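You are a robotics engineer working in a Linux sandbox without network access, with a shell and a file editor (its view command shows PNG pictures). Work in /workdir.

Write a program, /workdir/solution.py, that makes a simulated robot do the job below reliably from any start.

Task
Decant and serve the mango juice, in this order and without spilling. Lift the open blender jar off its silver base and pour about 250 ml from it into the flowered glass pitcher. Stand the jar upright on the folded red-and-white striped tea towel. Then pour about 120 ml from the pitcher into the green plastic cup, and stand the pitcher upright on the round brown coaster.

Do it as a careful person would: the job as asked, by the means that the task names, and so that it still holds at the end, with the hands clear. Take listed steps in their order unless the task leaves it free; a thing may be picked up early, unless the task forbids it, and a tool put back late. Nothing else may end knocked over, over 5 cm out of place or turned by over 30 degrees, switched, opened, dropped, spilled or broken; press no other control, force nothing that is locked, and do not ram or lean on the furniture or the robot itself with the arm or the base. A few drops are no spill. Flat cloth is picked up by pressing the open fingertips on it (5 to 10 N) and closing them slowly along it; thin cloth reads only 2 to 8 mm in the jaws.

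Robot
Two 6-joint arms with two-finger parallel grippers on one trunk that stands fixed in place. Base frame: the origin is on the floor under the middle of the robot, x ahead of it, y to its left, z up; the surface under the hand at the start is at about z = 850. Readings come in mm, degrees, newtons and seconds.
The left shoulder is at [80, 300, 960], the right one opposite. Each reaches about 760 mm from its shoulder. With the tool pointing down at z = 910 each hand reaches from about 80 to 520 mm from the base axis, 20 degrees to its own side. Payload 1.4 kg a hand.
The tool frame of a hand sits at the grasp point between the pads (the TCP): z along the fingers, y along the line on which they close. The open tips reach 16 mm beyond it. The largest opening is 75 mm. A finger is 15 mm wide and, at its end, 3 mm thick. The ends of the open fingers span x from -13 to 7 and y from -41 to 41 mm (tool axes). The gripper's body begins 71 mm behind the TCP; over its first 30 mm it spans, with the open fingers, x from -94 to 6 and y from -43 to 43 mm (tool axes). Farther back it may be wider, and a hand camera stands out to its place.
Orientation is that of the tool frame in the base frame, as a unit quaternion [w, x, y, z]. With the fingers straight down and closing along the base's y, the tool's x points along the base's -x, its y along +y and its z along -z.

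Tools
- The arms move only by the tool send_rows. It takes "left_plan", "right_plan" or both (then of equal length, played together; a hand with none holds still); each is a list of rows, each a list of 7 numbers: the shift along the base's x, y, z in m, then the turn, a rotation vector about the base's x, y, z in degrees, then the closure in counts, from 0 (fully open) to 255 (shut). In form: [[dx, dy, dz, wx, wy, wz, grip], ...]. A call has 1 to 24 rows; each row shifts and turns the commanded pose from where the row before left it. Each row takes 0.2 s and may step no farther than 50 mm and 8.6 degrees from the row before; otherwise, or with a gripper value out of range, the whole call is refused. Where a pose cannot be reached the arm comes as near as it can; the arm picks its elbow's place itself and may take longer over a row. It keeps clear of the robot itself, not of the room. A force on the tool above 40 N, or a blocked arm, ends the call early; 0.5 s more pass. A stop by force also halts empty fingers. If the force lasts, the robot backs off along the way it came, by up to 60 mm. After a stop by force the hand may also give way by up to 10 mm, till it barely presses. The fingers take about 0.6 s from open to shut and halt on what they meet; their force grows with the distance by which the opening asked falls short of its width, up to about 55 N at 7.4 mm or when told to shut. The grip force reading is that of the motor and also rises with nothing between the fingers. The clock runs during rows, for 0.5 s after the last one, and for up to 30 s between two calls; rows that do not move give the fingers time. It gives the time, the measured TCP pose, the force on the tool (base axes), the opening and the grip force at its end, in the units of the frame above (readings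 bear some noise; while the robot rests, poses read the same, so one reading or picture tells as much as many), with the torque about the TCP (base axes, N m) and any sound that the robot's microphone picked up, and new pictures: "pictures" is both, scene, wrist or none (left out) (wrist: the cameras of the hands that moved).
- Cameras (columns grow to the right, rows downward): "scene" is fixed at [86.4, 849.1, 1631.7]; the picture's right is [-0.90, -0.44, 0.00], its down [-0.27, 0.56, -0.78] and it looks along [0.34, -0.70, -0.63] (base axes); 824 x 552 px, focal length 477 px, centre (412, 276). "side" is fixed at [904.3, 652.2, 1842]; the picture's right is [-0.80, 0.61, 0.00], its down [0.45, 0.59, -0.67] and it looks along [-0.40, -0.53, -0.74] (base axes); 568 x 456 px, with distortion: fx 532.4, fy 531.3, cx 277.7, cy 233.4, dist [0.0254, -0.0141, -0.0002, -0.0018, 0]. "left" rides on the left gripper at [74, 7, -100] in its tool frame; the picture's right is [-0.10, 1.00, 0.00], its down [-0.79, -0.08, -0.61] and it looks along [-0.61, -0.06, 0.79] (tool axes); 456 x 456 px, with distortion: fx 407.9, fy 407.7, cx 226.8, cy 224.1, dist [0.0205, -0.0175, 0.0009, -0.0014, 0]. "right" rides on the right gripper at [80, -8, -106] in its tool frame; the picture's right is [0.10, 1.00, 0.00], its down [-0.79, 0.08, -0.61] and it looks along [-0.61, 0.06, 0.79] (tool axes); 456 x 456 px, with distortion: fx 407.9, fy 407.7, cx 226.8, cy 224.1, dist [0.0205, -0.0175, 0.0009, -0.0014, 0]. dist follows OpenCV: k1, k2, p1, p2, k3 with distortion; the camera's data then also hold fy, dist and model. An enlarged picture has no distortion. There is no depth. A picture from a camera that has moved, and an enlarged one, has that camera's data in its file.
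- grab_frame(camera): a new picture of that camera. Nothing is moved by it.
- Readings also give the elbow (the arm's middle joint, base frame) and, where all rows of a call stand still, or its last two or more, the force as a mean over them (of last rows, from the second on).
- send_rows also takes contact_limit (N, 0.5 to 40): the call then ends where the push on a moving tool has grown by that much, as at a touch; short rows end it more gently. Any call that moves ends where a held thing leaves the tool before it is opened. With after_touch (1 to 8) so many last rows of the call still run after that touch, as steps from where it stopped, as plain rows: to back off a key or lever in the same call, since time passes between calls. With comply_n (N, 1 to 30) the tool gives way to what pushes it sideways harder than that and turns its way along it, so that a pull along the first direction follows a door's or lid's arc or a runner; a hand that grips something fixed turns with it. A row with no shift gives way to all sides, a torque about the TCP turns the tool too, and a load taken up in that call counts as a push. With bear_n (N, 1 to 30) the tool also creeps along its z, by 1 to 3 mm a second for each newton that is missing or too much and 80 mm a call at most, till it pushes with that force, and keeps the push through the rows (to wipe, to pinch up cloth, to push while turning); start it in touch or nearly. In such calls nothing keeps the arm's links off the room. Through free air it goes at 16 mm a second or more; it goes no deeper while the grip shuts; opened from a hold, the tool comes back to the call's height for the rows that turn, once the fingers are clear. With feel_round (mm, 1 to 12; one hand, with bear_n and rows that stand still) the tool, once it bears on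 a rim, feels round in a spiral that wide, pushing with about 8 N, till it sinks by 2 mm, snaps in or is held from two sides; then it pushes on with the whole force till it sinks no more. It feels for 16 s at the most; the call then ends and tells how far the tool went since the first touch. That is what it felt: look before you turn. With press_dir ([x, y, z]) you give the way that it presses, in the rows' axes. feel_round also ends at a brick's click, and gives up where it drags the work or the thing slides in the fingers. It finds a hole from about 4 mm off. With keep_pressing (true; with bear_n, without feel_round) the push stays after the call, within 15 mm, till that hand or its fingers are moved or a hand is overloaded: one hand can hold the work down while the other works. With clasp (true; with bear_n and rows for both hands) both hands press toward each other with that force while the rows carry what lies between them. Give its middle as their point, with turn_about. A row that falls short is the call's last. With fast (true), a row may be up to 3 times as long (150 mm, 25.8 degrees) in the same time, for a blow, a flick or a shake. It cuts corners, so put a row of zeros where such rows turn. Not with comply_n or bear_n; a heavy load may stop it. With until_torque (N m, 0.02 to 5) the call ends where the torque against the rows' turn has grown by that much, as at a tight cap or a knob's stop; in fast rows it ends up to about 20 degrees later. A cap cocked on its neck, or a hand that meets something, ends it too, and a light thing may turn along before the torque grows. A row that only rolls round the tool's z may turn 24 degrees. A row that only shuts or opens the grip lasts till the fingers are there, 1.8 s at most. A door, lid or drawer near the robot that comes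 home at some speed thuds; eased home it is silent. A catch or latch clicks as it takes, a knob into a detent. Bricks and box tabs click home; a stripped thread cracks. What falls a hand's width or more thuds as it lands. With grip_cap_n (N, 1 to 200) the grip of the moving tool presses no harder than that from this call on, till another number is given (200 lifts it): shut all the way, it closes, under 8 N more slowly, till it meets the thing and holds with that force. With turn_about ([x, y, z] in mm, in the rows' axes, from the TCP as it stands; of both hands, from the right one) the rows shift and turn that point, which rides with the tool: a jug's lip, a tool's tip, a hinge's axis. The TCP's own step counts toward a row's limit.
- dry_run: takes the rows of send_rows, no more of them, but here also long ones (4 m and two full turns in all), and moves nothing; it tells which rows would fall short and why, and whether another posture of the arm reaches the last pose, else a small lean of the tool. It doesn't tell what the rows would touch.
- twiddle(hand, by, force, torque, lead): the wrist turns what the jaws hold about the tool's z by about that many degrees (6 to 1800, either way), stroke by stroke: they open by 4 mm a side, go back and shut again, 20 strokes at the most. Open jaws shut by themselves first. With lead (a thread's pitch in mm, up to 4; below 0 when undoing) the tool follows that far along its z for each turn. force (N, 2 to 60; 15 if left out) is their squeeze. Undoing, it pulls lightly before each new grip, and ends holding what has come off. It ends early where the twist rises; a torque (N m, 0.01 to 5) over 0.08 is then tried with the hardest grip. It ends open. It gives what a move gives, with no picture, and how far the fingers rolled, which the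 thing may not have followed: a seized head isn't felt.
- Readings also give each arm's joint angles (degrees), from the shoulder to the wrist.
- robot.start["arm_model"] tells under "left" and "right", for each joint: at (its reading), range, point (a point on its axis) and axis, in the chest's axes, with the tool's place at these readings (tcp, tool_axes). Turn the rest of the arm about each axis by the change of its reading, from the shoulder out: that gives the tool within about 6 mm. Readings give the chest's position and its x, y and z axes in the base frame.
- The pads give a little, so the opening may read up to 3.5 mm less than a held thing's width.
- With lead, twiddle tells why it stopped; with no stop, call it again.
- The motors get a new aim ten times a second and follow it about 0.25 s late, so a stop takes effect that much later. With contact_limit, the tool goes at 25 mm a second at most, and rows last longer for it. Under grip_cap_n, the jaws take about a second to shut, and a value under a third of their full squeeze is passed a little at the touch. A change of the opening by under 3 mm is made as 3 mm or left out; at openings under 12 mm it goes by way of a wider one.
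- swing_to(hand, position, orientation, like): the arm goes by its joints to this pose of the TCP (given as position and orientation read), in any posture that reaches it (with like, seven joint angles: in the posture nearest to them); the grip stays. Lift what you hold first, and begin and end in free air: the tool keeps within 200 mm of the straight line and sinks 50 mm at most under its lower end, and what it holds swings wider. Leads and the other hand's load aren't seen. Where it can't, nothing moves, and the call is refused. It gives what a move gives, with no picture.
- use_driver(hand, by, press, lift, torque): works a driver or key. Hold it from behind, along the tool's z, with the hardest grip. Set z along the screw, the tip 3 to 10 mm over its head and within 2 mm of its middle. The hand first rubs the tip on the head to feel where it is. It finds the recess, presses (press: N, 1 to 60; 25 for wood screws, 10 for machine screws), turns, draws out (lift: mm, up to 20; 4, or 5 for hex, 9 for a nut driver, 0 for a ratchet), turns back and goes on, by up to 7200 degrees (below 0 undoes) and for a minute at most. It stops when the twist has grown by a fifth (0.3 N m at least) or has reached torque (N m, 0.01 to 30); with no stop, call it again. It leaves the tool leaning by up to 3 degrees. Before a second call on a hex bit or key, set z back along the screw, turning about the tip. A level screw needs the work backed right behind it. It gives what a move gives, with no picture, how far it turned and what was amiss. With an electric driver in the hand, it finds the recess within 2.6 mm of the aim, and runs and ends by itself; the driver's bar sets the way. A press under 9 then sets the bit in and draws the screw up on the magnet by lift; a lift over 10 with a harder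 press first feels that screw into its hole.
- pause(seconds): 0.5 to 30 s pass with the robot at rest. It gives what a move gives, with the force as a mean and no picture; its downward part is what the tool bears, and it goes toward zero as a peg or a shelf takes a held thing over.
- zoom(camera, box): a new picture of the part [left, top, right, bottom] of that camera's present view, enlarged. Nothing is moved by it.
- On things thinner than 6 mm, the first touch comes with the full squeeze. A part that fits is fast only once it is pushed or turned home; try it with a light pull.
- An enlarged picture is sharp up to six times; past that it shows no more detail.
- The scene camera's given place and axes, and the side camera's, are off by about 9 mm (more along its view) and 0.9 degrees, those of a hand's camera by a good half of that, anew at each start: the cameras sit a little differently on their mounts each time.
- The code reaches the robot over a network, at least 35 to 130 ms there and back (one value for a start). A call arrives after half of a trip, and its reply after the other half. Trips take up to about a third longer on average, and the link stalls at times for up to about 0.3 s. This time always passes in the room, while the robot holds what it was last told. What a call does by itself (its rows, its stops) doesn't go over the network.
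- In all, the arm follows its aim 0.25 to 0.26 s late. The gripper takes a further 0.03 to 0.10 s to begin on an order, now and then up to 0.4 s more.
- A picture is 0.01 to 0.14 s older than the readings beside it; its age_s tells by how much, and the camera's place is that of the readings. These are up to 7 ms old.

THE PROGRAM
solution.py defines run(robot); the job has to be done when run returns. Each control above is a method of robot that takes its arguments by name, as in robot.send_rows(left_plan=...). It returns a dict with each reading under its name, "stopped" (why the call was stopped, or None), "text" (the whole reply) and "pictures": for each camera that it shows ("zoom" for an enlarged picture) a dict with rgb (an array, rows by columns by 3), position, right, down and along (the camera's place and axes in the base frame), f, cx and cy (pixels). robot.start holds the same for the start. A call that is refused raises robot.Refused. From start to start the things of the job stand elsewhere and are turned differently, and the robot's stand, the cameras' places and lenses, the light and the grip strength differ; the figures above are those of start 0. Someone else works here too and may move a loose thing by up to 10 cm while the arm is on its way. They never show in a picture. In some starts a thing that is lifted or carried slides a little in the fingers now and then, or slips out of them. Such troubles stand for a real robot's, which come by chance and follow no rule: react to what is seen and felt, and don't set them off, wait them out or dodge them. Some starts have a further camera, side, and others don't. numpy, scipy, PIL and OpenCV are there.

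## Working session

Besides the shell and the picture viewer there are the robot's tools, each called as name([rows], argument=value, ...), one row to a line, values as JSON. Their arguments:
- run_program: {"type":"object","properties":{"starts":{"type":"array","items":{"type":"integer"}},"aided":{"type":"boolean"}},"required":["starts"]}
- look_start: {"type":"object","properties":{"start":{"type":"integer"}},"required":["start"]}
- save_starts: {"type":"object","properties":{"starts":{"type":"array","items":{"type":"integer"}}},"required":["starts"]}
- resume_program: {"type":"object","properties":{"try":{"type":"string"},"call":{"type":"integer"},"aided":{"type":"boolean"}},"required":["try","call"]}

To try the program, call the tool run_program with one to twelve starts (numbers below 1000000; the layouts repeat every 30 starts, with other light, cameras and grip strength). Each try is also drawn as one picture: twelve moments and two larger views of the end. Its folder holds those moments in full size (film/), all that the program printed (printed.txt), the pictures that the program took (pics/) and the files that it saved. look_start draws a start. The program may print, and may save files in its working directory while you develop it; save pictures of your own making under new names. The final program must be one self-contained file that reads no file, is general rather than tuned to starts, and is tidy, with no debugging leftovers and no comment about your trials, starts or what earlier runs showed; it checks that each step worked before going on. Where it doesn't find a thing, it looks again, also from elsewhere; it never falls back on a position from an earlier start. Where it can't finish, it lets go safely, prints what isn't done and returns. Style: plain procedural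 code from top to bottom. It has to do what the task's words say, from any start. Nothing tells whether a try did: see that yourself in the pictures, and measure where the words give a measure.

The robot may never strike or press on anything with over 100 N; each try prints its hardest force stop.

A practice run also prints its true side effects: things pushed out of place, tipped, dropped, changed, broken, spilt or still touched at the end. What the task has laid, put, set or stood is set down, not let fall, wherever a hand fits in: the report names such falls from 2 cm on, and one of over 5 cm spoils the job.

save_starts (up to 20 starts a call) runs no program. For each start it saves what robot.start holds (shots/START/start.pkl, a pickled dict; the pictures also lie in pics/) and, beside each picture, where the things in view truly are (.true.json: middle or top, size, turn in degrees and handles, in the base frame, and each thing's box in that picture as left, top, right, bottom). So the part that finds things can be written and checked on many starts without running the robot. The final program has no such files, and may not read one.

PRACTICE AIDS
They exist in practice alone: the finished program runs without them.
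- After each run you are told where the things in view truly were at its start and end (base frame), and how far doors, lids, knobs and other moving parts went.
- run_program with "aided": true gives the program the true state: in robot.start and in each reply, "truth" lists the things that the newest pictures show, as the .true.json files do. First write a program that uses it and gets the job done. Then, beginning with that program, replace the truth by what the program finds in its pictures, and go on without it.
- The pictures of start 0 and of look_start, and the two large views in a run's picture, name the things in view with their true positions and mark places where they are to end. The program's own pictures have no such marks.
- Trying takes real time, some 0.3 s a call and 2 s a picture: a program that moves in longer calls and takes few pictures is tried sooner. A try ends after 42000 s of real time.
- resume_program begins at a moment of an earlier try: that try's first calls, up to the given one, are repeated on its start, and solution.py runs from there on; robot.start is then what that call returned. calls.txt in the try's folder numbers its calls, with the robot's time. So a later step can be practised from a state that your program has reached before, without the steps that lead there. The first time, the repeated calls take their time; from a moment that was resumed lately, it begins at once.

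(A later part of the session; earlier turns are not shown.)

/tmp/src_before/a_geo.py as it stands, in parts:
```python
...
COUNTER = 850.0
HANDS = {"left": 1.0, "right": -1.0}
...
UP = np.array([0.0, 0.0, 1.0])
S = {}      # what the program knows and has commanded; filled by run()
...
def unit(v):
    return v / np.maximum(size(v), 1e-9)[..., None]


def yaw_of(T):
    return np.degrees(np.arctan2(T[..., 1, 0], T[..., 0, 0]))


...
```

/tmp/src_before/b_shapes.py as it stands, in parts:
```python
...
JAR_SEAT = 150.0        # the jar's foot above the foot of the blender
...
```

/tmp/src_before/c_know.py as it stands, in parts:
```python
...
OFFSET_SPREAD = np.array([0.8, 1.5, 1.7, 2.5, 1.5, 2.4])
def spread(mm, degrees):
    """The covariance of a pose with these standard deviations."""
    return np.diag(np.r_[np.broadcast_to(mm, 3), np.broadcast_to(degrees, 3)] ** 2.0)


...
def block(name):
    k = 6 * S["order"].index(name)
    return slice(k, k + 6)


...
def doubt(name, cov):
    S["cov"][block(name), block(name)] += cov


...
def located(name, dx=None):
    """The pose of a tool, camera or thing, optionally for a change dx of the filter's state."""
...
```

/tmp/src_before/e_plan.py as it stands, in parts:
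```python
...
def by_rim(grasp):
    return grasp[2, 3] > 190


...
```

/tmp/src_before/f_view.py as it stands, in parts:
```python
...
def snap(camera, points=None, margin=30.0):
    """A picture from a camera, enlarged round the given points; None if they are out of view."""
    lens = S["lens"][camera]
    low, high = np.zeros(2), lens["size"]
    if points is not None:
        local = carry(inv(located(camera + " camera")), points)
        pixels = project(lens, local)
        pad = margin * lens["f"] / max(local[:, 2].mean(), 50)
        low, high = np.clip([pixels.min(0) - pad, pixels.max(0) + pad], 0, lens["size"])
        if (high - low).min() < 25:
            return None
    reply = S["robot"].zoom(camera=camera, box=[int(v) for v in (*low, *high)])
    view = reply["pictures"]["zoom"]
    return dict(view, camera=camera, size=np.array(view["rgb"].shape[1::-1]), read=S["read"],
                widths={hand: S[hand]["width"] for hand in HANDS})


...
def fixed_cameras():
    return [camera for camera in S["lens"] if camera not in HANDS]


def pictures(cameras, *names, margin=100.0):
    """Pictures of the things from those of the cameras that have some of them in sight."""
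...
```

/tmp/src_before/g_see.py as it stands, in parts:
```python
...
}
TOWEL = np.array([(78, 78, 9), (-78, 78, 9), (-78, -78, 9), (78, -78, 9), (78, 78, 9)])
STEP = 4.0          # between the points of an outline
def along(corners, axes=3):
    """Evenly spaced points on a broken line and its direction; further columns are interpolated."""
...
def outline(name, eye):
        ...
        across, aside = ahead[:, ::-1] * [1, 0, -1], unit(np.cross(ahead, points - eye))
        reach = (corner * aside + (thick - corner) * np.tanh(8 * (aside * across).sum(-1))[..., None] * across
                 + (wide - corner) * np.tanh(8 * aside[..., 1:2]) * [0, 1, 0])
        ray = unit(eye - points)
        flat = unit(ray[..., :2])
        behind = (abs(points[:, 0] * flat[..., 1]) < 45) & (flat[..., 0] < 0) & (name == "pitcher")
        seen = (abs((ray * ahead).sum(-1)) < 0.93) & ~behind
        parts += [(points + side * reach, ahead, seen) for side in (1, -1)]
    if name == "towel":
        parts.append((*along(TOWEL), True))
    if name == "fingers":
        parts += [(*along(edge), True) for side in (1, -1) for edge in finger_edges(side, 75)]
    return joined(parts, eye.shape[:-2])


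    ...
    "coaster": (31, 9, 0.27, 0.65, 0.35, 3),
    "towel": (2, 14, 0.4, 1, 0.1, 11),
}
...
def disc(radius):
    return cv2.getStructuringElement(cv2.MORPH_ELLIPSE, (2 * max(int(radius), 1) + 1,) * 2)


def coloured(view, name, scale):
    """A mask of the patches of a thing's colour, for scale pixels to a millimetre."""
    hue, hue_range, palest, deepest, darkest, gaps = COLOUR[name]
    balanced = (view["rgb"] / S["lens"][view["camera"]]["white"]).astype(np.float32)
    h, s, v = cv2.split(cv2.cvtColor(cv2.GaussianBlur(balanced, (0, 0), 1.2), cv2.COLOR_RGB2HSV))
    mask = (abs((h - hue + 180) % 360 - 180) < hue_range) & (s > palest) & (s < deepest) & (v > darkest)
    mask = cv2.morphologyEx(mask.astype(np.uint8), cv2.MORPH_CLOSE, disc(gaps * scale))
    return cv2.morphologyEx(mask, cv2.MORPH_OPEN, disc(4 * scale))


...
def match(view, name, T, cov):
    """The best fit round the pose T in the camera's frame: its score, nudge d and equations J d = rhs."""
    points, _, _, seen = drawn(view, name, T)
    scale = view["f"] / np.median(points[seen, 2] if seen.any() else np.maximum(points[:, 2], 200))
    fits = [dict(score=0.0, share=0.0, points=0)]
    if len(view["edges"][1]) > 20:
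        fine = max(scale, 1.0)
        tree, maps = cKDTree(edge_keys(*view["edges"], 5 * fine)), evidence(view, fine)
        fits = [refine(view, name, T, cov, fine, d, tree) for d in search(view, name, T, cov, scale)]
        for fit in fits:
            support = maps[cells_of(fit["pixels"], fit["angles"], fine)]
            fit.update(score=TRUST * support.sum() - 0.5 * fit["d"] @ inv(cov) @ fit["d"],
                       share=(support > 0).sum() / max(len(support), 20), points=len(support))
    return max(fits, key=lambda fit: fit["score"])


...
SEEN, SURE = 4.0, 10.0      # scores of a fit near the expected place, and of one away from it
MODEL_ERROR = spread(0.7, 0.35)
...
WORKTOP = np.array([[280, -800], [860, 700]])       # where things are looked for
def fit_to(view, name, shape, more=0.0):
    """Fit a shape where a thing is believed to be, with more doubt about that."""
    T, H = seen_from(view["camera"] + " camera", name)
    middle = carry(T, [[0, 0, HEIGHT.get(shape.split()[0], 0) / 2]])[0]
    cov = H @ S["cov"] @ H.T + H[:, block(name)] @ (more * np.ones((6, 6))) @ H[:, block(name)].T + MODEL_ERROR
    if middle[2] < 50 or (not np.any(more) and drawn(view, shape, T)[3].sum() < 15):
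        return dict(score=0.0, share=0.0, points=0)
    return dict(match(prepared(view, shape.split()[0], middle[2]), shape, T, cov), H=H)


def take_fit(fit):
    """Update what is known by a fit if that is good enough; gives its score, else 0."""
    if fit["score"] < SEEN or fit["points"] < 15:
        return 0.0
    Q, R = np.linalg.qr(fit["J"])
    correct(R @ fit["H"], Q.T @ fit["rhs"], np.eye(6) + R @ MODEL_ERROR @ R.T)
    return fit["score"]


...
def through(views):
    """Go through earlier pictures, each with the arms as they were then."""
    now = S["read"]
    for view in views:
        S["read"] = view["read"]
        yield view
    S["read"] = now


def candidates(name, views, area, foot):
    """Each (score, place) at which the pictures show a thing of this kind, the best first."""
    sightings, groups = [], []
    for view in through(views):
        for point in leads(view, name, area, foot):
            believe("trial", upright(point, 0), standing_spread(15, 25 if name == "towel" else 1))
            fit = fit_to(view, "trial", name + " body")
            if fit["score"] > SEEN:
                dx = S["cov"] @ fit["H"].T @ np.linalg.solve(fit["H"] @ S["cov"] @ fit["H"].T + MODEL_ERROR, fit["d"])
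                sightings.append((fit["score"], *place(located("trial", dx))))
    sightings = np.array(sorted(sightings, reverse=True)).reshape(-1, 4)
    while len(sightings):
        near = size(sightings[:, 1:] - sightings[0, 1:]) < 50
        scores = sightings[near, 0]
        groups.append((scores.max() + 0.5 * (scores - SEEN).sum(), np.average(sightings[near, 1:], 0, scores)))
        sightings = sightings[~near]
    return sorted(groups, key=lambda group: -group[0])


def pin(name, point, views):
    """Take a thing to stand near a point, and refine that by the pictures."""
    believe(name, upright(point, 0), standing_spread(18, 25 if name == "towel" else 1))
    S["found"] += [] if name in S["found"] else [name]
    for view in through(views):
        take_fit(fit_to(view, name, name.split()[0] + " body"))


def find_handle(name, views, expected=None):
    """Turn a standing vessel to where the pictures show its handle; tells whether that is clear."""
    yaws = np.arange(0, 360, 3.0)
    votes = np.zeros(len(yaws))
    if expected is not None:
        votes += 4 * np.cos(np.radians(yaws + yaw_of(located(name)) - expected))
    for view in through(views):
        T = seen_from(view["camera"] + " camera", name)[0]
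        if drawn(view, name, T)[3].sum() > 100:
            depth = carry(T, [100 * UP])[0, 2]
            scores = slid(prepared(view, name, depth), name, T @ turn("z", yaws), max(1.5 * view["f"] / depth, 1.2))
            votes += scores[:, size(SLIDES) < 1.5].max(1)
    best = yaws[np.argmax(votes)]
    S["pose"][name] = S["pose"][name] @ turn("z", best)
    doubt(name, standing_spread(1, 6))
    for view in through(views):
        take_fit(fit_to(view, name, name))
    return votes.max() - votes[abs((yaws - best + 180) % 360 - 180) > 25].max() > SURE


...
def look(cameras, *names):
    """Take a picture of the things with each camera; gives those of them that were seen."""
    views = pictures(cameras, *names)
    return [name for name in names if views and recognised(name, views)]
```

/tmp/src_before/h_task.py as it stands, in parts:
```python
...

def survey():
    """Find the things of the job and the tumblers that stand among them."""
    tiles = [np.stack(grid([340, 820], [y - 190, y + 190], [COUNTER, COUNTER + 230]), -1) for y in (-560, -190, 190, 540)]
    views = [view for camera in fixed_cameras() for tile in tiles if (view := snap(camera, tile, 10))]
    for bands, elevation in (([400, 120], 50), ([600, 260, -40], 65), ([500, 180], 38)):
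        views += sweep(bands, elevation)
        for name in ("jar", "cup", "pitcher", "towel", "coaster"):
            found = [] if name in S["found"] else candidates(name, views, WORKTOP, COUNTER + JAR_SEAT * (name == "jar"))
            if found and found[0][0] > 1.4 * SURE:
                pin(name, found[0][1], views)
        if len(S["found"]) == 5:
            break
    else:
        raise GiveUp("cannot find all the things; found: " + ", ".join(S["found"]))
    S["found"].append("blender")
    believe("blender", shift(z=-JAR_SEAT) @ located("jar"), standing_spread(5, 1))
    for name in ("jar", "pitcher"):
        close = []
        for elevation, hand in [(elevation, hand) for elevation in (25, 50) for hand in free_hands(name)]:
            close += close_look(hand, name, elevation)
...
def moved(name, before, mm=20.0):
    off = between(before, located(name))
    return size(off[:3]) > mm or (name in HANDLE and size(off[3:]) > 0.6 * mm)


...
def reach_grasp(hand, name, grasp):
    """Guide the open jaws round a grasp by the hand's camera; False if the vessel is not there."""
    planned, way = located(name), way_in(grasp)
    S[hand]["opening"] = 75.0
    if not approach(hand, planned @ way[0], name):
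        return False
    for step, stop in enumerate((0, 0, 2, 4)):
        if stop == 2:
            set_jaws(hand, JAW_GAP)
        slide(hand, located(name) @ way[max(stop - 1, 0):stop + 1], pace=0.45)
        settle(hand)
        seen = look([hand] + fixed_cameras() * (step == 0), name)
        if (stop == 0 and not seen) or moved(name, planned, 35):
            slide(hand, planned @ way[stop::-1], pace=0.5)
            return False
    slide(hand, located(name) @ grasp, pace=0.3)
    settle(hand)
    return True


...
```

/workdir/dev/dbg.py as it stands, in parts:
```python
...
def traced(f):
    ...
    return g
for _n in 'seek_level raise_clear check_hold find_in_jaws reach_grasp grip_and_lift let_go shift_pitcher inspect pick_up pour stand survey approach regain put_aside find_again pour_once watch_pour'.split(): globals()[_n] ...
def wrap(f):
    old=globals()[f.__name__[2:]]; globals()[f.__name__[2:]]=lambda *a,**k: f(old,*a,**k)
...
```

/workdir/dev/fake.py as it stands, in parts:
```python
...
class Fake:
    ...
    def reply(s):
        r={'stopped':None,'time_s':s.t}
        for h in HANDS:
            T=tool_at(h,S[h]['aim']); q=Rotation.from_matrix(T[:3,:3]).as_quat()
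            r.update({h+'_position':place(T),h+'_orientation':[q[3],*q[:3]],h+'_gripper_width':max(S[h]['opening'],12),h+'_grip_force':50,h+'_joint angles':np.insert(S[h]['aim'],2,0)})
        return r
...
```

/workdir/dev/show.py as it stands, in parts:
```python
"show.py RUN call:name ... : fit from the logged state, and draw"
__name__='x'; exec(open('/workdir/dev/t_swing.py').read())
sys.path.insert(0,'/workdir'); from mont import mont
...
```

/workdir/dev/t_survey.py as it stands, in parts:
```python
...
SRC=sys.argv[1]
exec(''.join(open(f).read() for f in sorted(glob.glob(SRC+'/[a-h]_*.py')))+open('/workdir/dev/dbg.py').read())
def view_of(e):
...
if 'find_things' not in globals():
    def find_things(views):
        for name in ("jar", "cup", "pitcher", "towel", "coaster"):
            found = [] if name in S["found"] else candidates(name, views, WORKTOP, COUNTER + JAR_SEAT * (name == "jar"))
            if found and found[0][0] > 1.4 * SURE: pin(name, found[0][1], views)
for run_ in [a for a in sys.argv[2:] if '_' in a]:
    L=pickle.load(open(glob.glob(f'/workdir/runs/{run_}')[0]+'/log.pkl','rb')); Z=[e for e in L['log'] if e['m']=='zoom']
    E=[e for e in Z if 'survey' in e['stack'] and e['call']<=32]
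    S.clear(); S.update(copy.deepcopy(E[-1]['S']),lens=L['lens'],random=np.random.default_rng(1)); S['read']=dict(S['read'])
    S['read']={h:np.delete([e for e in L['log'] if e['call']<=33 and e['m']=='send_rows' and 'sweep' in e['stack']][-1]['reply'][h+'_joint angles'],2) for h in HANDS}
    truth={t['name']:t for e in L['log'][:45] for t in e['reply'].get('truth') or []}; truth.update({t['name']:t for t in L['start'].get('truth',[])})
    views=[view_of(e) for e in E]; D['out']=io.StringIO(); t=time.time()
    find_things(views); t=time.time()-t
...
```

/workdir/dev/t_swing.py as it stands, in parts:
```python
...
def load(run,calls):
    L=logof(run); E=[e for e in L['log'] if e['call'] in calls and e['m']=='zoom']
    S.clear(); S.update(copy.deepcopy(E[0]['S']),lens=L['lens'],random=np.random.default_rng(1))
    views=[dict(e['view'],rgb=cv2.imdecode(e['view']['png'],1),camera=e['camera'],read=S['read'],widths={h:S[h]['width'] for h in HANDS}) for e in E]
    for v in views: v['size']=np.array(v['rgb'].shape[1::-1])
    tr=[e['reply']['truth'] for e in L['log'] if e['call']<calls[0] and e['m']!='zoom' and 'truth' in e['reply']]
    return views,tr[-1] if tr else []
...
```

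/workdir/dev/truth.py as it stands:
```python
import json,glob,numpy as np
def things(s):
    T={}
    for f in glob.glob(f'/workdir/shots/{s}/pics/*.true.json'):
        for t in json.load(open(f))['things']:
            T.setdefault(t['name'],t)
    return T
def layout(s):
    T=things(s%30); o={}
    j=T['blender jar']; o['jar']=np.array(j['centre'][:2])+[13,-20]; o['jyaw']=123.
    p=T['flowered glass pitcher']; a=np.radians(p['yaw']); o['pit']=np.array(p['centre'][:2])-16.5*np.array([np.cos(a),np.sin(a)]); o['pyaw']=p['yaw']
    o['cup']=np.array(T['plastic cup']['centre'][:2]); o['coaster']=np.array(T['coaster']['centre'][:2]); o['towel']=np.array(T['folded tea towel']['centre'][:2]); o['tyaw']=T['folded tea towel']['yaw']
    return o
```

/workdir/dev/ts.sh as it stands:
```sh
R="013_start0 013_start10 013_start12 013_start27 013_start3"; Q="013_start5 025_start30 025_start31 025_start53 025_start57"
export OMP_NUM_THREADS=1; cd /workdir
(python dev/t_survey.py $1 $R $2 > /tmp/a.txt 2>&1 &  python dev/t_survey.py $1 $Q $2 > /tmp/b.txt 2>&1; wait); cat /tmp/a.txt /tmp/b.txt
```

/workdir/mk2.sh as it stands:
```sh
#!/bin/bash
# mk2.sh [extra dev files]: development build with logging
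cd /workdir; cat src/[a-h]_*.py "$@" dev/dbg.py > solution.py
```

```bash
cd /workdir && export OMP_NUM_THREADS=1 && python - <<'E'
import sys; sys.path.insert(0,'dev'); from ed import *
sub('src/g_see.py',
('"towel": (2, 14, 0.4, 1, 0.1, 11),','"towel": (0, 16, 0.2, 1, 0.1, 11),'),
('''    return cv2.morphologyEx(mask, cv2.MORPH_OPEN, disc(4 * scale))
''','''    mask = cv2.morphologyEx(mask, cv2.MORPH_OPEN, disc(4 * scale))
    if name == "towel":
        for patch in cv2.findContours(mask, cv2.RETR_EXTERNAL, cv2.CHAIN_APPROX_SIMPLE)[0]:
            cv2.fillConvexPoly(mask, cv2.convexHull(patch), 1)
    return mask
'''),
('''    if name == "towel":
        parts.append((*along(TOWEL), True))
''','''    if name == "towel":
        points, ahead = along(TOWEL)
        near = (np.cross(ahead, UP) * unit(eye - points)).sum(-1)
        parts.append((points - 6 * np.tanh(4 * near)[..., None] * UP, ahead, True))
'''),
('TOWEL = np.array([(78, 78, 9), (-78, 78, 9), (-78, -78, 9), (78, -78, 9), (78, 78, 9)])',
 'TOWEL = np.array([(79, 79, 8), (-79, 79, 8), (-79, -79, 8), (79, -79, 8), (79, 79, 8)])'),
('''        fine = max(scale, 1.0)
''','''        fine = max(scale, 1.0) * (2 if name.startswith("towel") else 1)     # cloth keeps no exact shape
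'''),
('''    cov = H @ S["cov"] @ H.T + H[:, block(name)] @ (more * np.ones((6, 6))) @ H[:, block(name)].T + MODEL_ERROR
''','''    noise = MODEL_ERROR * (16 if name == "towel" or shape.startswith("towel") else 1)
    if view["old"] and view["camera"] in HANDS:         # the joints' offsets were not quite the same then
        noise = noise + H[:, block(view["camera"])] * (0.3 * OFFSET_SPREAD) ** 2 @ H[:, block(view["camera"])].T
    cov = H @ S["cov"] @ H.T + H[:, block(name)] @ (more * np.ones((6, 6))) @ H[:, block(name)].T + noise
'''.replace('name == "towel" or ','')),
('middle[2]), shape, T, cov), H=H)','middle[2]), shape, T, cov), H=H, noise=noise)'),
('np.eye(6) + R @ MODEL_ERROR @ R.T)','np.eye(6) + R @ fit["noise"] @ R.T)'),
('fit["H"].T + MODEL_ERROR, fit["d"])','fit["H"].T + fit["noise"], fit["d"])'),
('''        S["read"] = view["read"]
''','''        S["read"], view["old"] = view["read"], view["read"] is not now
'''),
('''    """Take a thing to stand near a point, and refine that by the pictures."""''','''    """Take a thing to stand near a point, and refine that by the pictures, the clearest first."""'''),
('''    for view in through(views):
        take_fit(fit_to(view, name, name.split()[0] + " body"))
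''','''    shape = name.split()[0] + " body"
    alone = np.array([fit_to(view, name, shape)["score"] for view in through(views)])
    order = np.argsort(-alone)[:np.count_nonzero(alone > 0)]
    for view, score in zip(through([views[k] for k in order]), alone[order]):
        fit = fit_to(view, name, shape)
        if score > 1.4 * SURE and fit["score"] < score - 8:         # this camera disagrees with the others
            unsettle(view["camera"])
            fit = fit_to(view, name, shape)
        take_fit(fit)
'''),
('''def pin(name''','''def unsettle(camera):
    """Doubt where a camera is."""
    if camera in HANDS:
        doubt(camera, np.diag((0.3 * OFFSET_SPREAD) ** 2))
    else:
        doubt(camera + " camera", spread(5, 0.45))


def pin(name'''),
('votes += 4 * np.cos(np.radians(yaws + yaw_of(located(name)) - expected))','votes += SURE * (np.cos(np.radians(yaws + yaw_of(located(name)) - expected)) > 0.97)'),
)
sub('src/f_view.py',
('''    view = reply["pictures"]["zoom"]
    return dict(view, camera=camera, size=np.array(view["rgb"].shape[1::-1]), read=S["read"],
''','''    view = reply["pictures"]["zoom"]
    doubt(camera + " camera", spread(0.2, 0.015) * (camera not in HANDS))
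    return dict(view, camera=camera, size=np.array(view["rgb"].shape[1::-1]), read=S["read"], old=False,
'''))
sub('src/h_task.py',
('''        for name in ("jar", "cup", "pitcher", "towel", "coaster"):
            found = [] if name in S["found"] else candidates(name, views, WORKTOP, COUNTER + JAR_SEAT * (name == "jar"))
            if found and found[0][0] > 1.4 * SURE:
                pin(name, found[0][1], views)
        if len(S["found"]) == 5:
''','''        if find_things(views):
'''),
('''def survey():''','''def find_things(views):
    """Find those things of the job that are not known yet; tells whether all are known then."""
    names = ("cup", "jar", "pitcher", "coaster", "towel")
    for name in names:
        found = [] if name in S["found"] else candidates(name, views, WORKTOP, COUNTER + JAR_SEAT * (name == "jar"))
        if found and found[0][0] > 1.4 * SURE:
            pin(name, found[0][1], views)
    return len(S["found"]) == len(names)


def survey():'''))
sub('dev/dbg.py',("for _n in 'seek_level","for _n in 'unsettle seek_level"))
sub('dev/dbg.py',(".split(): globals()[_n]=traced(globals()[_n])",".split():\n    if _n in globals(): globals()[_n]=traced(globals()[_n])"))
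sub('dev/t_swing.py',("read=S['read'],","read=S['read'],old=False,"))
E
bash dev/ts.sh /workdir/src c | grep -v "^$"
```

```text
013_start0 11s jar[1, -1] pit[1, -1] cup[0, -5] coa[0, -2] tow[1, -1]
[0 t0]   cand cup [(118, 529, -173), (14, 636, -164)]
[0 t0]   cand jar [(69, 793, 145)]
[0 t0]   cand pitcher [(91, 557, 99)]
[0 t0]   cand coaster [(71, 368, 123)]
[0 t0]   cand towel [(101, 456, 446)]
     jar: sc13 si12 si16 le14 le29 ri18 | pit: sc14 sc9 sc13 si25 si28 si29 le23 ri12 | cup: si34 si36 si38 si22 le11 ri25 ri29 | coa: sc21 sc23 si11 si24 si24 le15 | tow: sc24 sc42 si21 si35 le36 le10
013_start10 11s jar[-6, 4] pit[-5, 4] cup[-6, 4] coa[-7, 5] tow[-6, 5]
[0 t0]   cand cup [(89, 434, -180), (7, 405, -148)]
[0 t0]   cand jar [(50, 795, 153), (23, 856, 213)]
[0 t0]   cand pitcher [(77, 438, 23), (6, 627, 216)]
[0 t0]   cand coaster [(79, 467, 188)]
[0 t0]   cand towel [(103, 434, 436)]
     jar: sc11 sc14 si18 si22 le12 ri21 | pit: si21 si24 si27 le17 ri19 | cup: si16 si20 si20 si23 ri33 ri27 | coa: sc17 sc18 si11 si23 si24 le22 le23 | tow: sc21 sc38 si24 si38 le28 le12
013_start12 12s jar[-2, -5] pit[-2, -3] cup[-3, -4] coa[-1, -3] tow[-1, -4]
[0 t0]   cand cup [(130, 419, -77)]
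[0 t0]   cand jar [(46, 777, 154)]
[0 t0]   cand pitcher [(41, 570, 25), (4, 856, -704)]
[0 t0]   cand coaster [(97, 387, 166)]
[0 t0]   cand towel [(105, 427, 460)]
     jar: sc22 sc17 si11 si13 le10 ri22 | pit: le21 ri11 | cup: sc17 sc25 sc31 sc29 si24 si24 si24 le22 ri35 | coa: sc22 sc23 sc23 si23 si24 si23 si22 le14 | tow: sc40 sc37 si20 si32 le30
013_start27 10s jar[-6, 0] pit[-8, 1] cup[-6, 1] coa[-6, 1] tow[-6, 1]
[0 t0]   cand cup [(124, 415, -116)]
[0 t0]   cand jar [(53, 787, 250)]
[0 t0]   cand pitcher [(98, 600, 64)]
[0 t0]   cand coaster [(72, 383, 258)]
[0 t0]   cand towel [(105, 406, 502)]
     jar: sc26 sc24 si20 le14 le23 | pit: sc30 sc28 sc28 si22 si29 le19 le16 | cup: sc24 sc28 sc31 sc17 si35 si37 ri29 | coa: sc12 sc22 sc23 si20 si20 le20 le10 | tow: sc37 sc38 si38 le39
013_start3 12s jar[7, -9] pit[4, -4] cup[3, -7] coa[5, -4] tow[6, -5]
[0 t0]   cand cup [(125, 537, -113)]
[0 t0]   cand jar [(71, 802, 194)]
[0 t0]   cand pitcher [(83, 546, 53), (5, 766, 188), (4, 845, 379)]
[0 t0]   cand coaster [(80, 383, 161)]
[0 t0]   cand towel [(135, 475, 343)]
     jar: sc17 sc13 sc13 si14 le30 ri16 | pit: sc19 sc19 sc19 si20 si21 si13 le18 ri14 | cup: sc33 sc30 si32 si34 si34 le13 ri34 | coa: sc24 sc21 sc20 si16 si21 si19 le11 le12 | tow: sc37 sc16 sc30 sc13 si36 si33 le40 le20
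013_start5 11s jar[9, -1] pit[10, -1] cup[9, -1] coa[7, -1] tow[7, 0]
[0 t0]   cand cup [(125, 448, -223)]
[0 t0]   cand jar [(70, 799, 143)]
[0 t0]   cand pitcher [(95, 491, -67)]
[0 t0]   cand coaster [(92, 520, 161)]
[0 t0]   cand towel [(91, 463, 449)]
     jar: sc24 sc16 si10 si18 le10 ri32 | pit: sc21 sc21 sc17 si30 si32 le15 ri14 | cup: sc23 sc25 sc27 sc10 si15 si36 si37 ri18 ri26 | coa: sc21 sc22 sc22 si24 si24 le12 le23 ri17 | tow: sc32 sc31 si17 si29 le35
025_start30 12s jar[-4, 2] pit[-2, 2] cup[-1, 2] coa[-1, 1] tow[-2, 2]
[0 t0]   cand cup [(150, 533, -172), (8, 642, -145)]
[0 t0]   cand jar [(67, 795, 152), (7, 764, 157)]
[0 t0]   cand pitcher [(95, 555, 98)]
[0 t0]   cand coaster [(70, 368, 124)]
[0 t0]   cand towel [(112, 454, 447)]
     jar: sc21 sc21 si14 si15 le12 le13 ri29 | pit: sc25 sc26 sc18 si23 si20 si21 le22 ri13 | cup: sc23 sc26 sc27 si31 si31 si33 le35 ri35 ri34 | coa: sc22 sc23 si24 si23 le12 | tow: sc27 sc36 sc35 si21 si27 le37
025_start31 11s jar[2, -1] pit[2, -2] cup[2, -2] coa[-1, -2] tow[0, -3]
[0 t0]   cand cup [(84, 487, -515)]
[0 t0]   cand jar [(54, 795, -152), (12, 803, -233)]
[0 t0]   cand pitcher [(81, 438, -312)]
[0 t0]   cand coaster [(36, 420, -117)]
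[0 t0]   cand towel [(121, 442, 141)]
     jar: sc12 si15 le14 ri24 ri13 | pit: sc14 sc13 si33 si29 ri24 ri12 | cup: sc32 sc32 si19 ri34 | coa: le13 ri22 | tow: sc35 sc37 sc16 si36 si40 le12 le30 ri13
025_start53 12s jar[1, 2] pit[3, 2] cup[1, 1] coa[2, 1] tow[0, 1]
[0 t0]   cand cup [(117, 368, -234)]
[0 t0]   cand jar [(56, 749, -5), (27, 791, -37), (8, 694, -36)]
[0 t0]   cand pitcher [(69, 549, -183), (6, 710, -99)]
[0 t0]   cand coaster [(84, 368, -80)]
[0 t0]   cand towel [(118, 371, 251)]
     jar: sc19 sc20 le13 ri36 | pit: sc13 sc13 si18 si22 si24 le12 ri16 | cup: sc23 sc25 sc15 si33 si34 si34 ri15 ri26 | coa: sc15 sc15 sc16 si23 si24 si24 le20 ri12 | tow: sc25 sc36 sc37 si34 si30 le21 le12
025_start57 9s jar[-9, 1] pit[-9, 1] cup[-8, 0] coa[-8, 2] tow[-8, 3]
[0 t0]   cand cup [(106, 410, -122)]
[0 t0]   cand jar [(44, 793, 250), (9, 849, 259)]
[0 t0]   cand pitcher [(49, 600, 63)]
[0 t0]   cand coaster [(68, 379, 260)]
[0 t0]   cand towel [(93, 407, 504)]
     jar: sc12 sc22 le10 le17 | pit: sc20 sc22 le19 le10 | cup: sc33 sc36 si18 si26 si14 le19 ri25 | coa: sc22 sc22 si23 si17 le22 le11 | tow: sc35 si19 si42 le26
```

```bash
cd /workdir && export OMP_NUM_THREADS=1 && grep -h -A14 "> shift_pitcher" runs/013_*/out.txt runs/02[34]*/out.txt | grep -E "see pitcher|shift" | cut -c1-110 | head -50; python - <<'E'
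import sys; sys.path.insert(0,'dev'); from ed import *
sub('src/h_task.py',
('''        seen = look([hand] + fixed_cameras() * (step == 0), name)
        if (stop == 0 and not seen) or moved(name, planned, 35):
''','''        seen = look([hand] + fixed_cameras() * (step == 0 or by_rim(grasp)), name)
        if (step == check and not seen) or moved(name, planned, 35):
'''),
('''    for step, stop in enumerate((0, 0, 2, 4)):
''','''    check = 2 if by_rim(grasp) else 0       # from higher up, the hand's camera sees too little of a rim
    for step, stop in enumerate((0, 0, 2, 4)):
'''))
E
cat dev/fake.py | head -70
```

```text
[52 t79]  > shift_pitcher
[56 t96]       see pitcher  sc22 si25 le6  d0/0.1  
[64 t103]      see pitcher  le4 sc19 si20  d0/0.0  
[68 t107]      see pitcher  le5  d0/0.0  
[72 t112]      see pitcher  le8  d0/0.0  
[77 t116]      see pitcher  le9  d0/0.0  
[83 t122]      see pitcher held le7  d5/0.5  tilt 0.8 w7.3
[91 t130]      see pitcher held le6 sc30 si25  d14/4.6 BIG tilt 2.4 w7.0
[94 t137]     see pitcher held le5  d5/0.8  tilt 1.5 w7.0
[104 t152]      see pitcher  sc15 si34 le15  d2/2.6  
"kinematic stand-in for the robot, to shake out the planning"
import sys,pickle,json,glob,os; sys.path.insert(0,'/workdir/dev')
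for f in sorted(glob.glob('/workdir/src/[a-h]_*.py')): exec(compile(open(f).read(),f,'exec'))
from truth import things
class Fake:
    class Refused(Exception): pass
    def __init__(s,k):
        s.start=pickle.load(open(f'/workdir/shots/{k}/start.pkl','rb')); s.T=things(k); s.t=0; D['T']=s.T
    def reply(s):
        r={'stopped':None,'time_s':s.t}
        for h in HANDS:
            T=tool_at(h,S[h]['aim']); q=Rotation.from_matrix(T[:3,:3]).as_quat()
            r.update({h+'_position':place(T),h+'_orientation':[q[3],*q[:3]],h+'_gripper_width':max(S[h]['opening'],12),h+'_grip_force':50,h+'_joint angles':np.insert(S[h]['aim'],2,0)})
        return r
    def send_rows(s,**k):
        rows=k.get('left_plan') or k['right_plan']; s.t+=.2*len(rows)+.5
        return s.reply()
    def pause(s,seconds): s.t+=seconds; return s.reply()
    def zoom(s,camera,box): return dict(pictures={'zoom':dict(rgb=np.zeros((4,4,3),np.uint8))})
def check_fingers(h): pass
def recognised(n,v): return True
def fit_to(*a): return dict(score=0,points=0)
def juice_in(n,v):
    if n=='cup' and 'LO' not in D['v']:
        D['v']+=' LO'
        for c,l in S['lens'].items():
            if c!=S['parent']['pitcher']: D['v']+=f" {c[:2]}{level_in(dict(l,camera=c,widths={h:S[h]['width'] for h in HANDS}),n)[2]:.0f}"
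    return [(S['juice'][n],8)] if n!='cup' or os.environ.get('CUP','1')=='1' else []
def true(n): return pose_of_truth(n,D['T'][NAMES[n]])
def candidates(n,v,a,z):
    if n=='glass': return [(20,np.r_[place(true('jar'))[:2]+d,850]) for d in [(-155,-330),(-165,-450),(-150,-570),(-140,-700)]]
    return [(50,place(true(n)))]
def find_handle(n,v): S['pose'][n]=true(n); return True
exec(open('/workdir/dev/dbg.py').read()); D['replay']=True
@wrap
def w_send(f,h,P,L):
    n,g=holding(h); st=[x.name for x in traceback.extract_stack() if x.name in globals() and x.name[:2]!='w_']
    A=standing('towel','coaster','blender' if n=='jar' else '')
    if 'blender' not in S['found']: A={m:true(m) for m in('jar','pitcher','cup')}
    fr=room(h,np.array(P),A,n,g,NO_LOAD,other_arm(h)).min()
    if fr<0 and not {'reach_grasp','grip_and_lift','let_go'}&set(st): D['v']+=f"\n   tight {h} {fr:.1f} {joint_room(h,P).min():.1f} { {k:round(float(gap(*moving_balls(h,np.array(P),n,g),{k:T}).min())) for k,T in A.items()} } arm {ball_gap(*moving_balls(h,np.array(P),n,g),*other_arm(h)).min():.0f} {room(h,np.array(P),A,n,g,NO_LOAD,other_arm(h)).round()} {st[-6:-1]}"
    if np.abs(np.diff(np.vstack([S[h]['aim'],P]),axis=0)).max()>15: D['v']+=f"\n   jump {h} {st[-6:-1]}"
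    f(h,P,L)
@wrap
def w_move_to_look(f,h,P,e,d,b,avoid=None):
    r=f(h,P,e,d,b,avoid); C=located(h+' camera'); ray=P.mean(0)-place(C)
    if avoid or not r: D['v']+=f" | {h[0]} {r and ''}v{in_sight(h,C,P,b).mean():.2f} el{np.degrees(np.arcsin(-unit(ray)[2])):.0f} d{size(ray):.0f}"
    return r
@wrap
def w_route(f,h,g):
    try: return f(h,g)
    except GiveUp:
        n,gr=holding(h); Q=np.stack([S[h]['aim'],g]); D['v']+=f"\n  route fail {h} {room(h,Q,standing(),n,gr,NO_LOAD,other_arm(h)).round(1)} {headroom(h,Q).round(1)} {place(located(h)).round()} {place(tool_at(h,g)).round()} {[x.name for x in traceback.extract_stack() if x.name in globals() and x.name[:2]!='w_'][-4:]}"; raise
def job(k):
    D.update(v='',log=[],out=io.StringIO(),calls=0,pics=0); run(Fake(k)); o=D['out'].getvalue().splitlines()
    print(k,D['v'],[l.split(']')[1].strip() for l in o if '<' in l] or '','shift',sum('> shift' in l for l in o),o[-1].split('{')[0],flush=True)
if __name__=='__main__':
    from multiprocessing import Pool
    with Pool(2) as p: p.map(job,list(map(int,sys.argv[1:])),1)
```

```bash
cd /workdir && export OMP_NUM_THREADS=1 && time python dev/fake.py $(seq 0 29) 2>&1 | cut -c1-200; ./mk2.sh
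```

```text
multiprocessing.pool.RemoteTraceback: 
"""
Traceback (most recent call last):
  File "/workdir/dev/fake.py", line 55, in job
    D.update(v='',log=[],out=io.StringIO(),calls=0,pics=0); run(Fake(k)); o=D['out'].getvalue().splitlines()
                                                            ~~~^^^^^^^^^
  File "<string>", line 60, in <lambda>
  File "<string>", line 88, in w_run
  File "/workdir/src/h_task.py", line 564, in run
    serve("jar", "pitcher", "towel", JAR_POUR)
    ~~~~~^^^^^^^^^^^^^^^^^^^^^^^^^^^^^^^^^^^^^
  File "/workdir/src/h_task.py", line 525, in serve
    pick_up(name, None if poured else into, onto)
    ~~~~~~~^^^^^^^^^^^^^^^^^^^^^^^^^^^^^^^^^^^^^^
  File "<string>", line 51, in g
  File "/workdir/src/h_task.py", line 298, in pick_up
    ready_pitcher(into if name == "pitcher" else "cup")
    ~~~~~~~~~~~~~^^^^^^^^^^^^^^^^^^^^^^^^^^^^^^^^^^^^^^
  File "/workdir/src/h_task.py", line 284, in ready_pitcher
    shift_pitcher(options, keep_clear)
    ~~~~~~~~~~~~~^^^^^^^^^^^^^^^^^^^^^
  File "<string>", line 51, in g
  File "/workdir/src/h_task.py", line 265, in shift_pitcher
    if reach_grasp(hand, "pitcher", grasp):
       ~~~~~~~~~~~^^^^^^^^^^^^^^^^^^^^^^^^
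  File "<string>", line 51, in g
  File "/workdir/src/h_task.py", line 180, in reach_grasp
    seen = look([hand] + fixed_cameras() * (step == 0 or by_rim(grasp)), name)
                         ~~~~~~~~~~~~~~~~^~~~~~~~~~~~~~~~~~~~~~~~~~~~~~
TypeError: can't multiply sequence by non-int of type 'numpy.bool'
"""

The above exception was the direct cause of the following exception:

Traceback (most recent call last):
  File "/workdir/dev/fake.py", line 59, in <module>
    with Pool(2) as p: p.map(job,list(map(int,sys.argv[1:])),1)
                       ~~~~~^^^^^^^^^^^^^^^^^^^^^^^^^^^^^^^^^^^
TypeError: can't multiply sequence by non-int of type 'numpy.bool'
real	0m33.201s
user	1m2.643s
sys	0m2.765s
```

```bash
cd /workdir && export OMP_NUM_THREADS=1 && sed -i 's/    return grasp\[2, 3\] > 190/    return bool(grasp[2, 3] > 190)/' src/e_plan.py && time python dev/fake.py $(seq 0 29) 2>&1 | cut -c1-200; ./mk2.sh
```

```text
0  | r v1.00 el21 d487 | r v0.97 el25 d479 | l v1.00 el49 d420 LO sc62 le18 si39 | l v0.99 el25 d334  shift 1 [335 t344] cpu 5 real 5 pics 198 
1  | l v0.95 el22 d523 | l v0.87 el24 d373 | l v1.00 el33 d483 LO sc80 le53 si56 | l v1.00 el25 d438  shift 1 [335 t329] cpu 5 real 5 pics 198 
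2  | r v0.99 el22 d557 | r v1.00 el25 d489 | l v0.93 el31 d483 LO sc80 le57 si3 | l v0.97 el18 d402  shift 0 [282 t280] cpu 5 real 5 pics 170 
3  | r v0.97 el22 d490 | r v0.96 el25 d536 | r v1.00 el57 d436 LO sc33 ri3 si38 | r v1.00 el25 d418  shift 0 [280 t281] cpu 5 real 5 pics 170 
4  | r v1.00 el22 d558 | r v0.99 el25 d480 | l v0.98 el62 d431 LO sc40 le3 si40 | l v1.00 el25 d324  shift 0 [292 t289] cpu 4 real 4 pics 176 
5  | r v0.90 el22 d458 | r v1.00 el25 d551 | r v1.00 el60 d410 LO sc3 ri3 si27 | r v1.00 el25 d417  shift 0 [287 t290] cpu 4 real 4 pics 172 
6  | r v0.99 el23 d499 | r v0.96 el25 d494 | r v1.00 el57 d373 LO sc29 ri3 si3 | r v1.00 el25 d424  shift 1 [332 t332] cpu 5 real 5 pics 197 
7  | r v0.98 el22 d470 | r v0.97 el25 d493 | r v0.99 el62 d397 LO sc52 ri3 si24 | r v1.00 el25 d382  shift 1 [332 t324] cpu 5 real 5 pics 197 
9  | r v0.98 el22 d512 | r v0.97 el24 d420 | r v0.98 el61 d361 LO sc40 ri3 si48 | r v1.00 el25 d409  shift 1 [335 t331] cpu 5 real 5 pics 198 
8  | l v0.93 el22 d477 | l v0.72 el16 d373 | l v0.90 el28 d566 LO sc3 le64 si80 | l v1.00 el19 d393  shift 1 [332 t324] cpu 6 real 6 pics 196 
10  | r v0.99 el22 d496 | r v0.99 el25 d520 | r v0.99 el61 d395 LO sc80 ri3 si72 | r v1.00 el25 d418  shift 0 [284 t284] cpu 4 real 4 pics 173 
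11  | r v0.99 el22 d503 | r v1.00 el25 d495 | l v1.00 el54 d436 LO sc13 le3 si42 | l v1.00 el25 d434  shift 1 [334 t334] cpu 5 real 5 pics 197 
12  | r v1.00 el22 d493 | r v0.99 el25 d480 | r v1.00 el62 d399 LO sc3 ri3 si80 | r v1.00 el25 d425  shift 0 [289 t304] cpu 4 real 4 pics 173 
13 
   tight right -0.4 0.0 {'cup': 151, 'jar': 190, 'pitcher': -1, 'blender': 184, 'glass 0': 65, 'glass 1': 93, 'glass 2': 163, 'glass 3': 274} arm 487 [-0. -0.  1.  2.  4.  6. 10. 13. 17. 20. 20. 19. 1
14  | r v0.99 el21 d496 | r v1.00 el25 d482 | r v1.00 el60 d356 LO sc50 ri3 si46 | r v1.00 el25 d378  shift 1 [333 t338] cpu 5 real 5 pics 196 
15  | r v0.98 el22 d481 | r v1.00 el24 d537 | r v1.00 el62 d422 LO sc62 ri3 si3 | r v1.00 el25 d425  shift 0 [288 t284] cpu 4 real 4 pics 173 
16  | r v0.98 el22 d475 | r v0.99 el25 d450 | l v1.00 el59 d445 LO sc14 le3 si20 | l v1.00 el25 d338  shift 1 [338 t323] cpu 5 real 5 pics 200 
17  | r v0.97 el21 d520 | r v1.00 el25 d530 | r v1.00 el63 d385 LO sc80 ri3 si56 | r v1.00 el25 d432  shift 1 [326 t328] cpu 5 real 5 pics 192 
18  | r v0.96 el22 d480 | r v1.00 el25 d436 | l v1.00 el60 d382 LO sc50 le3 si27 | l v1.00 el25 d384  shift 1 [340 t341] cpu 5 real 5 pics 201 
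19  | r v0.93 el23 d430 | r v1.00 el25 d504 | r v1.00 el62 d365 LO sc15 ri3 si8 | r v1.00 el25 d422  shift 1 [332 t314] cpu 5 real 5 pics 197 
20  | r v1.00 el22 d538 | r v0.96 el24 d458 | l v0.94 el38 d291 LO sc16 le38 si11 | l v0.97 el24 d360  shift 1 [336 t320] cpu 5 real 5 pics 200 
21  | r v0.99 el22 d517 | r v1.00 el24 d492 | r v0.98 el60 d430 LO sc64 ri3 si3 | r v1.00 el25 d376  shift 0 [283 t288] cpu 5 real 5 pics 170 
22  | l v0.94 el22 d521 | l v0.83 el7 d363 | l v0.98 el29 d487 LO sc3 le60 si47 | l v0.98 el18 d405  shift 0 [284 t278] cpu 5 real 5 pics 173 
23  | l v0.95 el22 d504 | l Falsev0.00 el46 d346 | r v0.98 el53 d397 LO sc3 ri3 si24 | r v1.00 el26 d353  shift 1 [325 t327] cpu 6 real 6 pics 190 
24  | r v0.98 el22 d500 | r v1.00 el24 d452 | r v1.00 el44 d383 LO sc41 ri28 si16 | r v1.00 el25 d388  shift 0 [285 t292] cpu 5 real 5 pics 173 
25  | r v0.98 el22 d534 | r v0.96 el25 d473 | l v0.99 el63 d409 LO sc45 le3 si63 | l v1.00 el26 d383  shift 0 [289 t283] cpu 4 real 4 pics 176 
26  | r v0.99 el22 d489 | r v0.99 el25 d483 | r v1.00 el61 d367 LO sc54 ri3 si52 | r v1.00 el25 d372  shift 1 [334 t335] cpu 5 real 5 pics 196 
27  | r v0.99 el21 d536 | r v1.00 el23 d534 | r v0.77 el-3 d458 LO sc15 ri80 si32 | r v0.97 el18 d432  shift 0 [289 t296] cpu 5 real 5 pics 175 
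28  | r v0.99 el22 d535 | r v0.99 el24 d505 | l v1.00 el62 d388 LO sc56 le3 si54 | l v0.99 el25 d322  shift 1 [337 t333] cpu 5 real 5 pics 199 
29  | l v0.93 el23 d540 | l v0.92 el24 d447 | l v1.00 el31 d535 LO sc3 le58 si36 | l v1.00 el25 d399  shift 1 [341 t337] cpu 6 real 6 pics 201 
real	1m14.181s
user	2m23.240s
sys	0m3.112s
```

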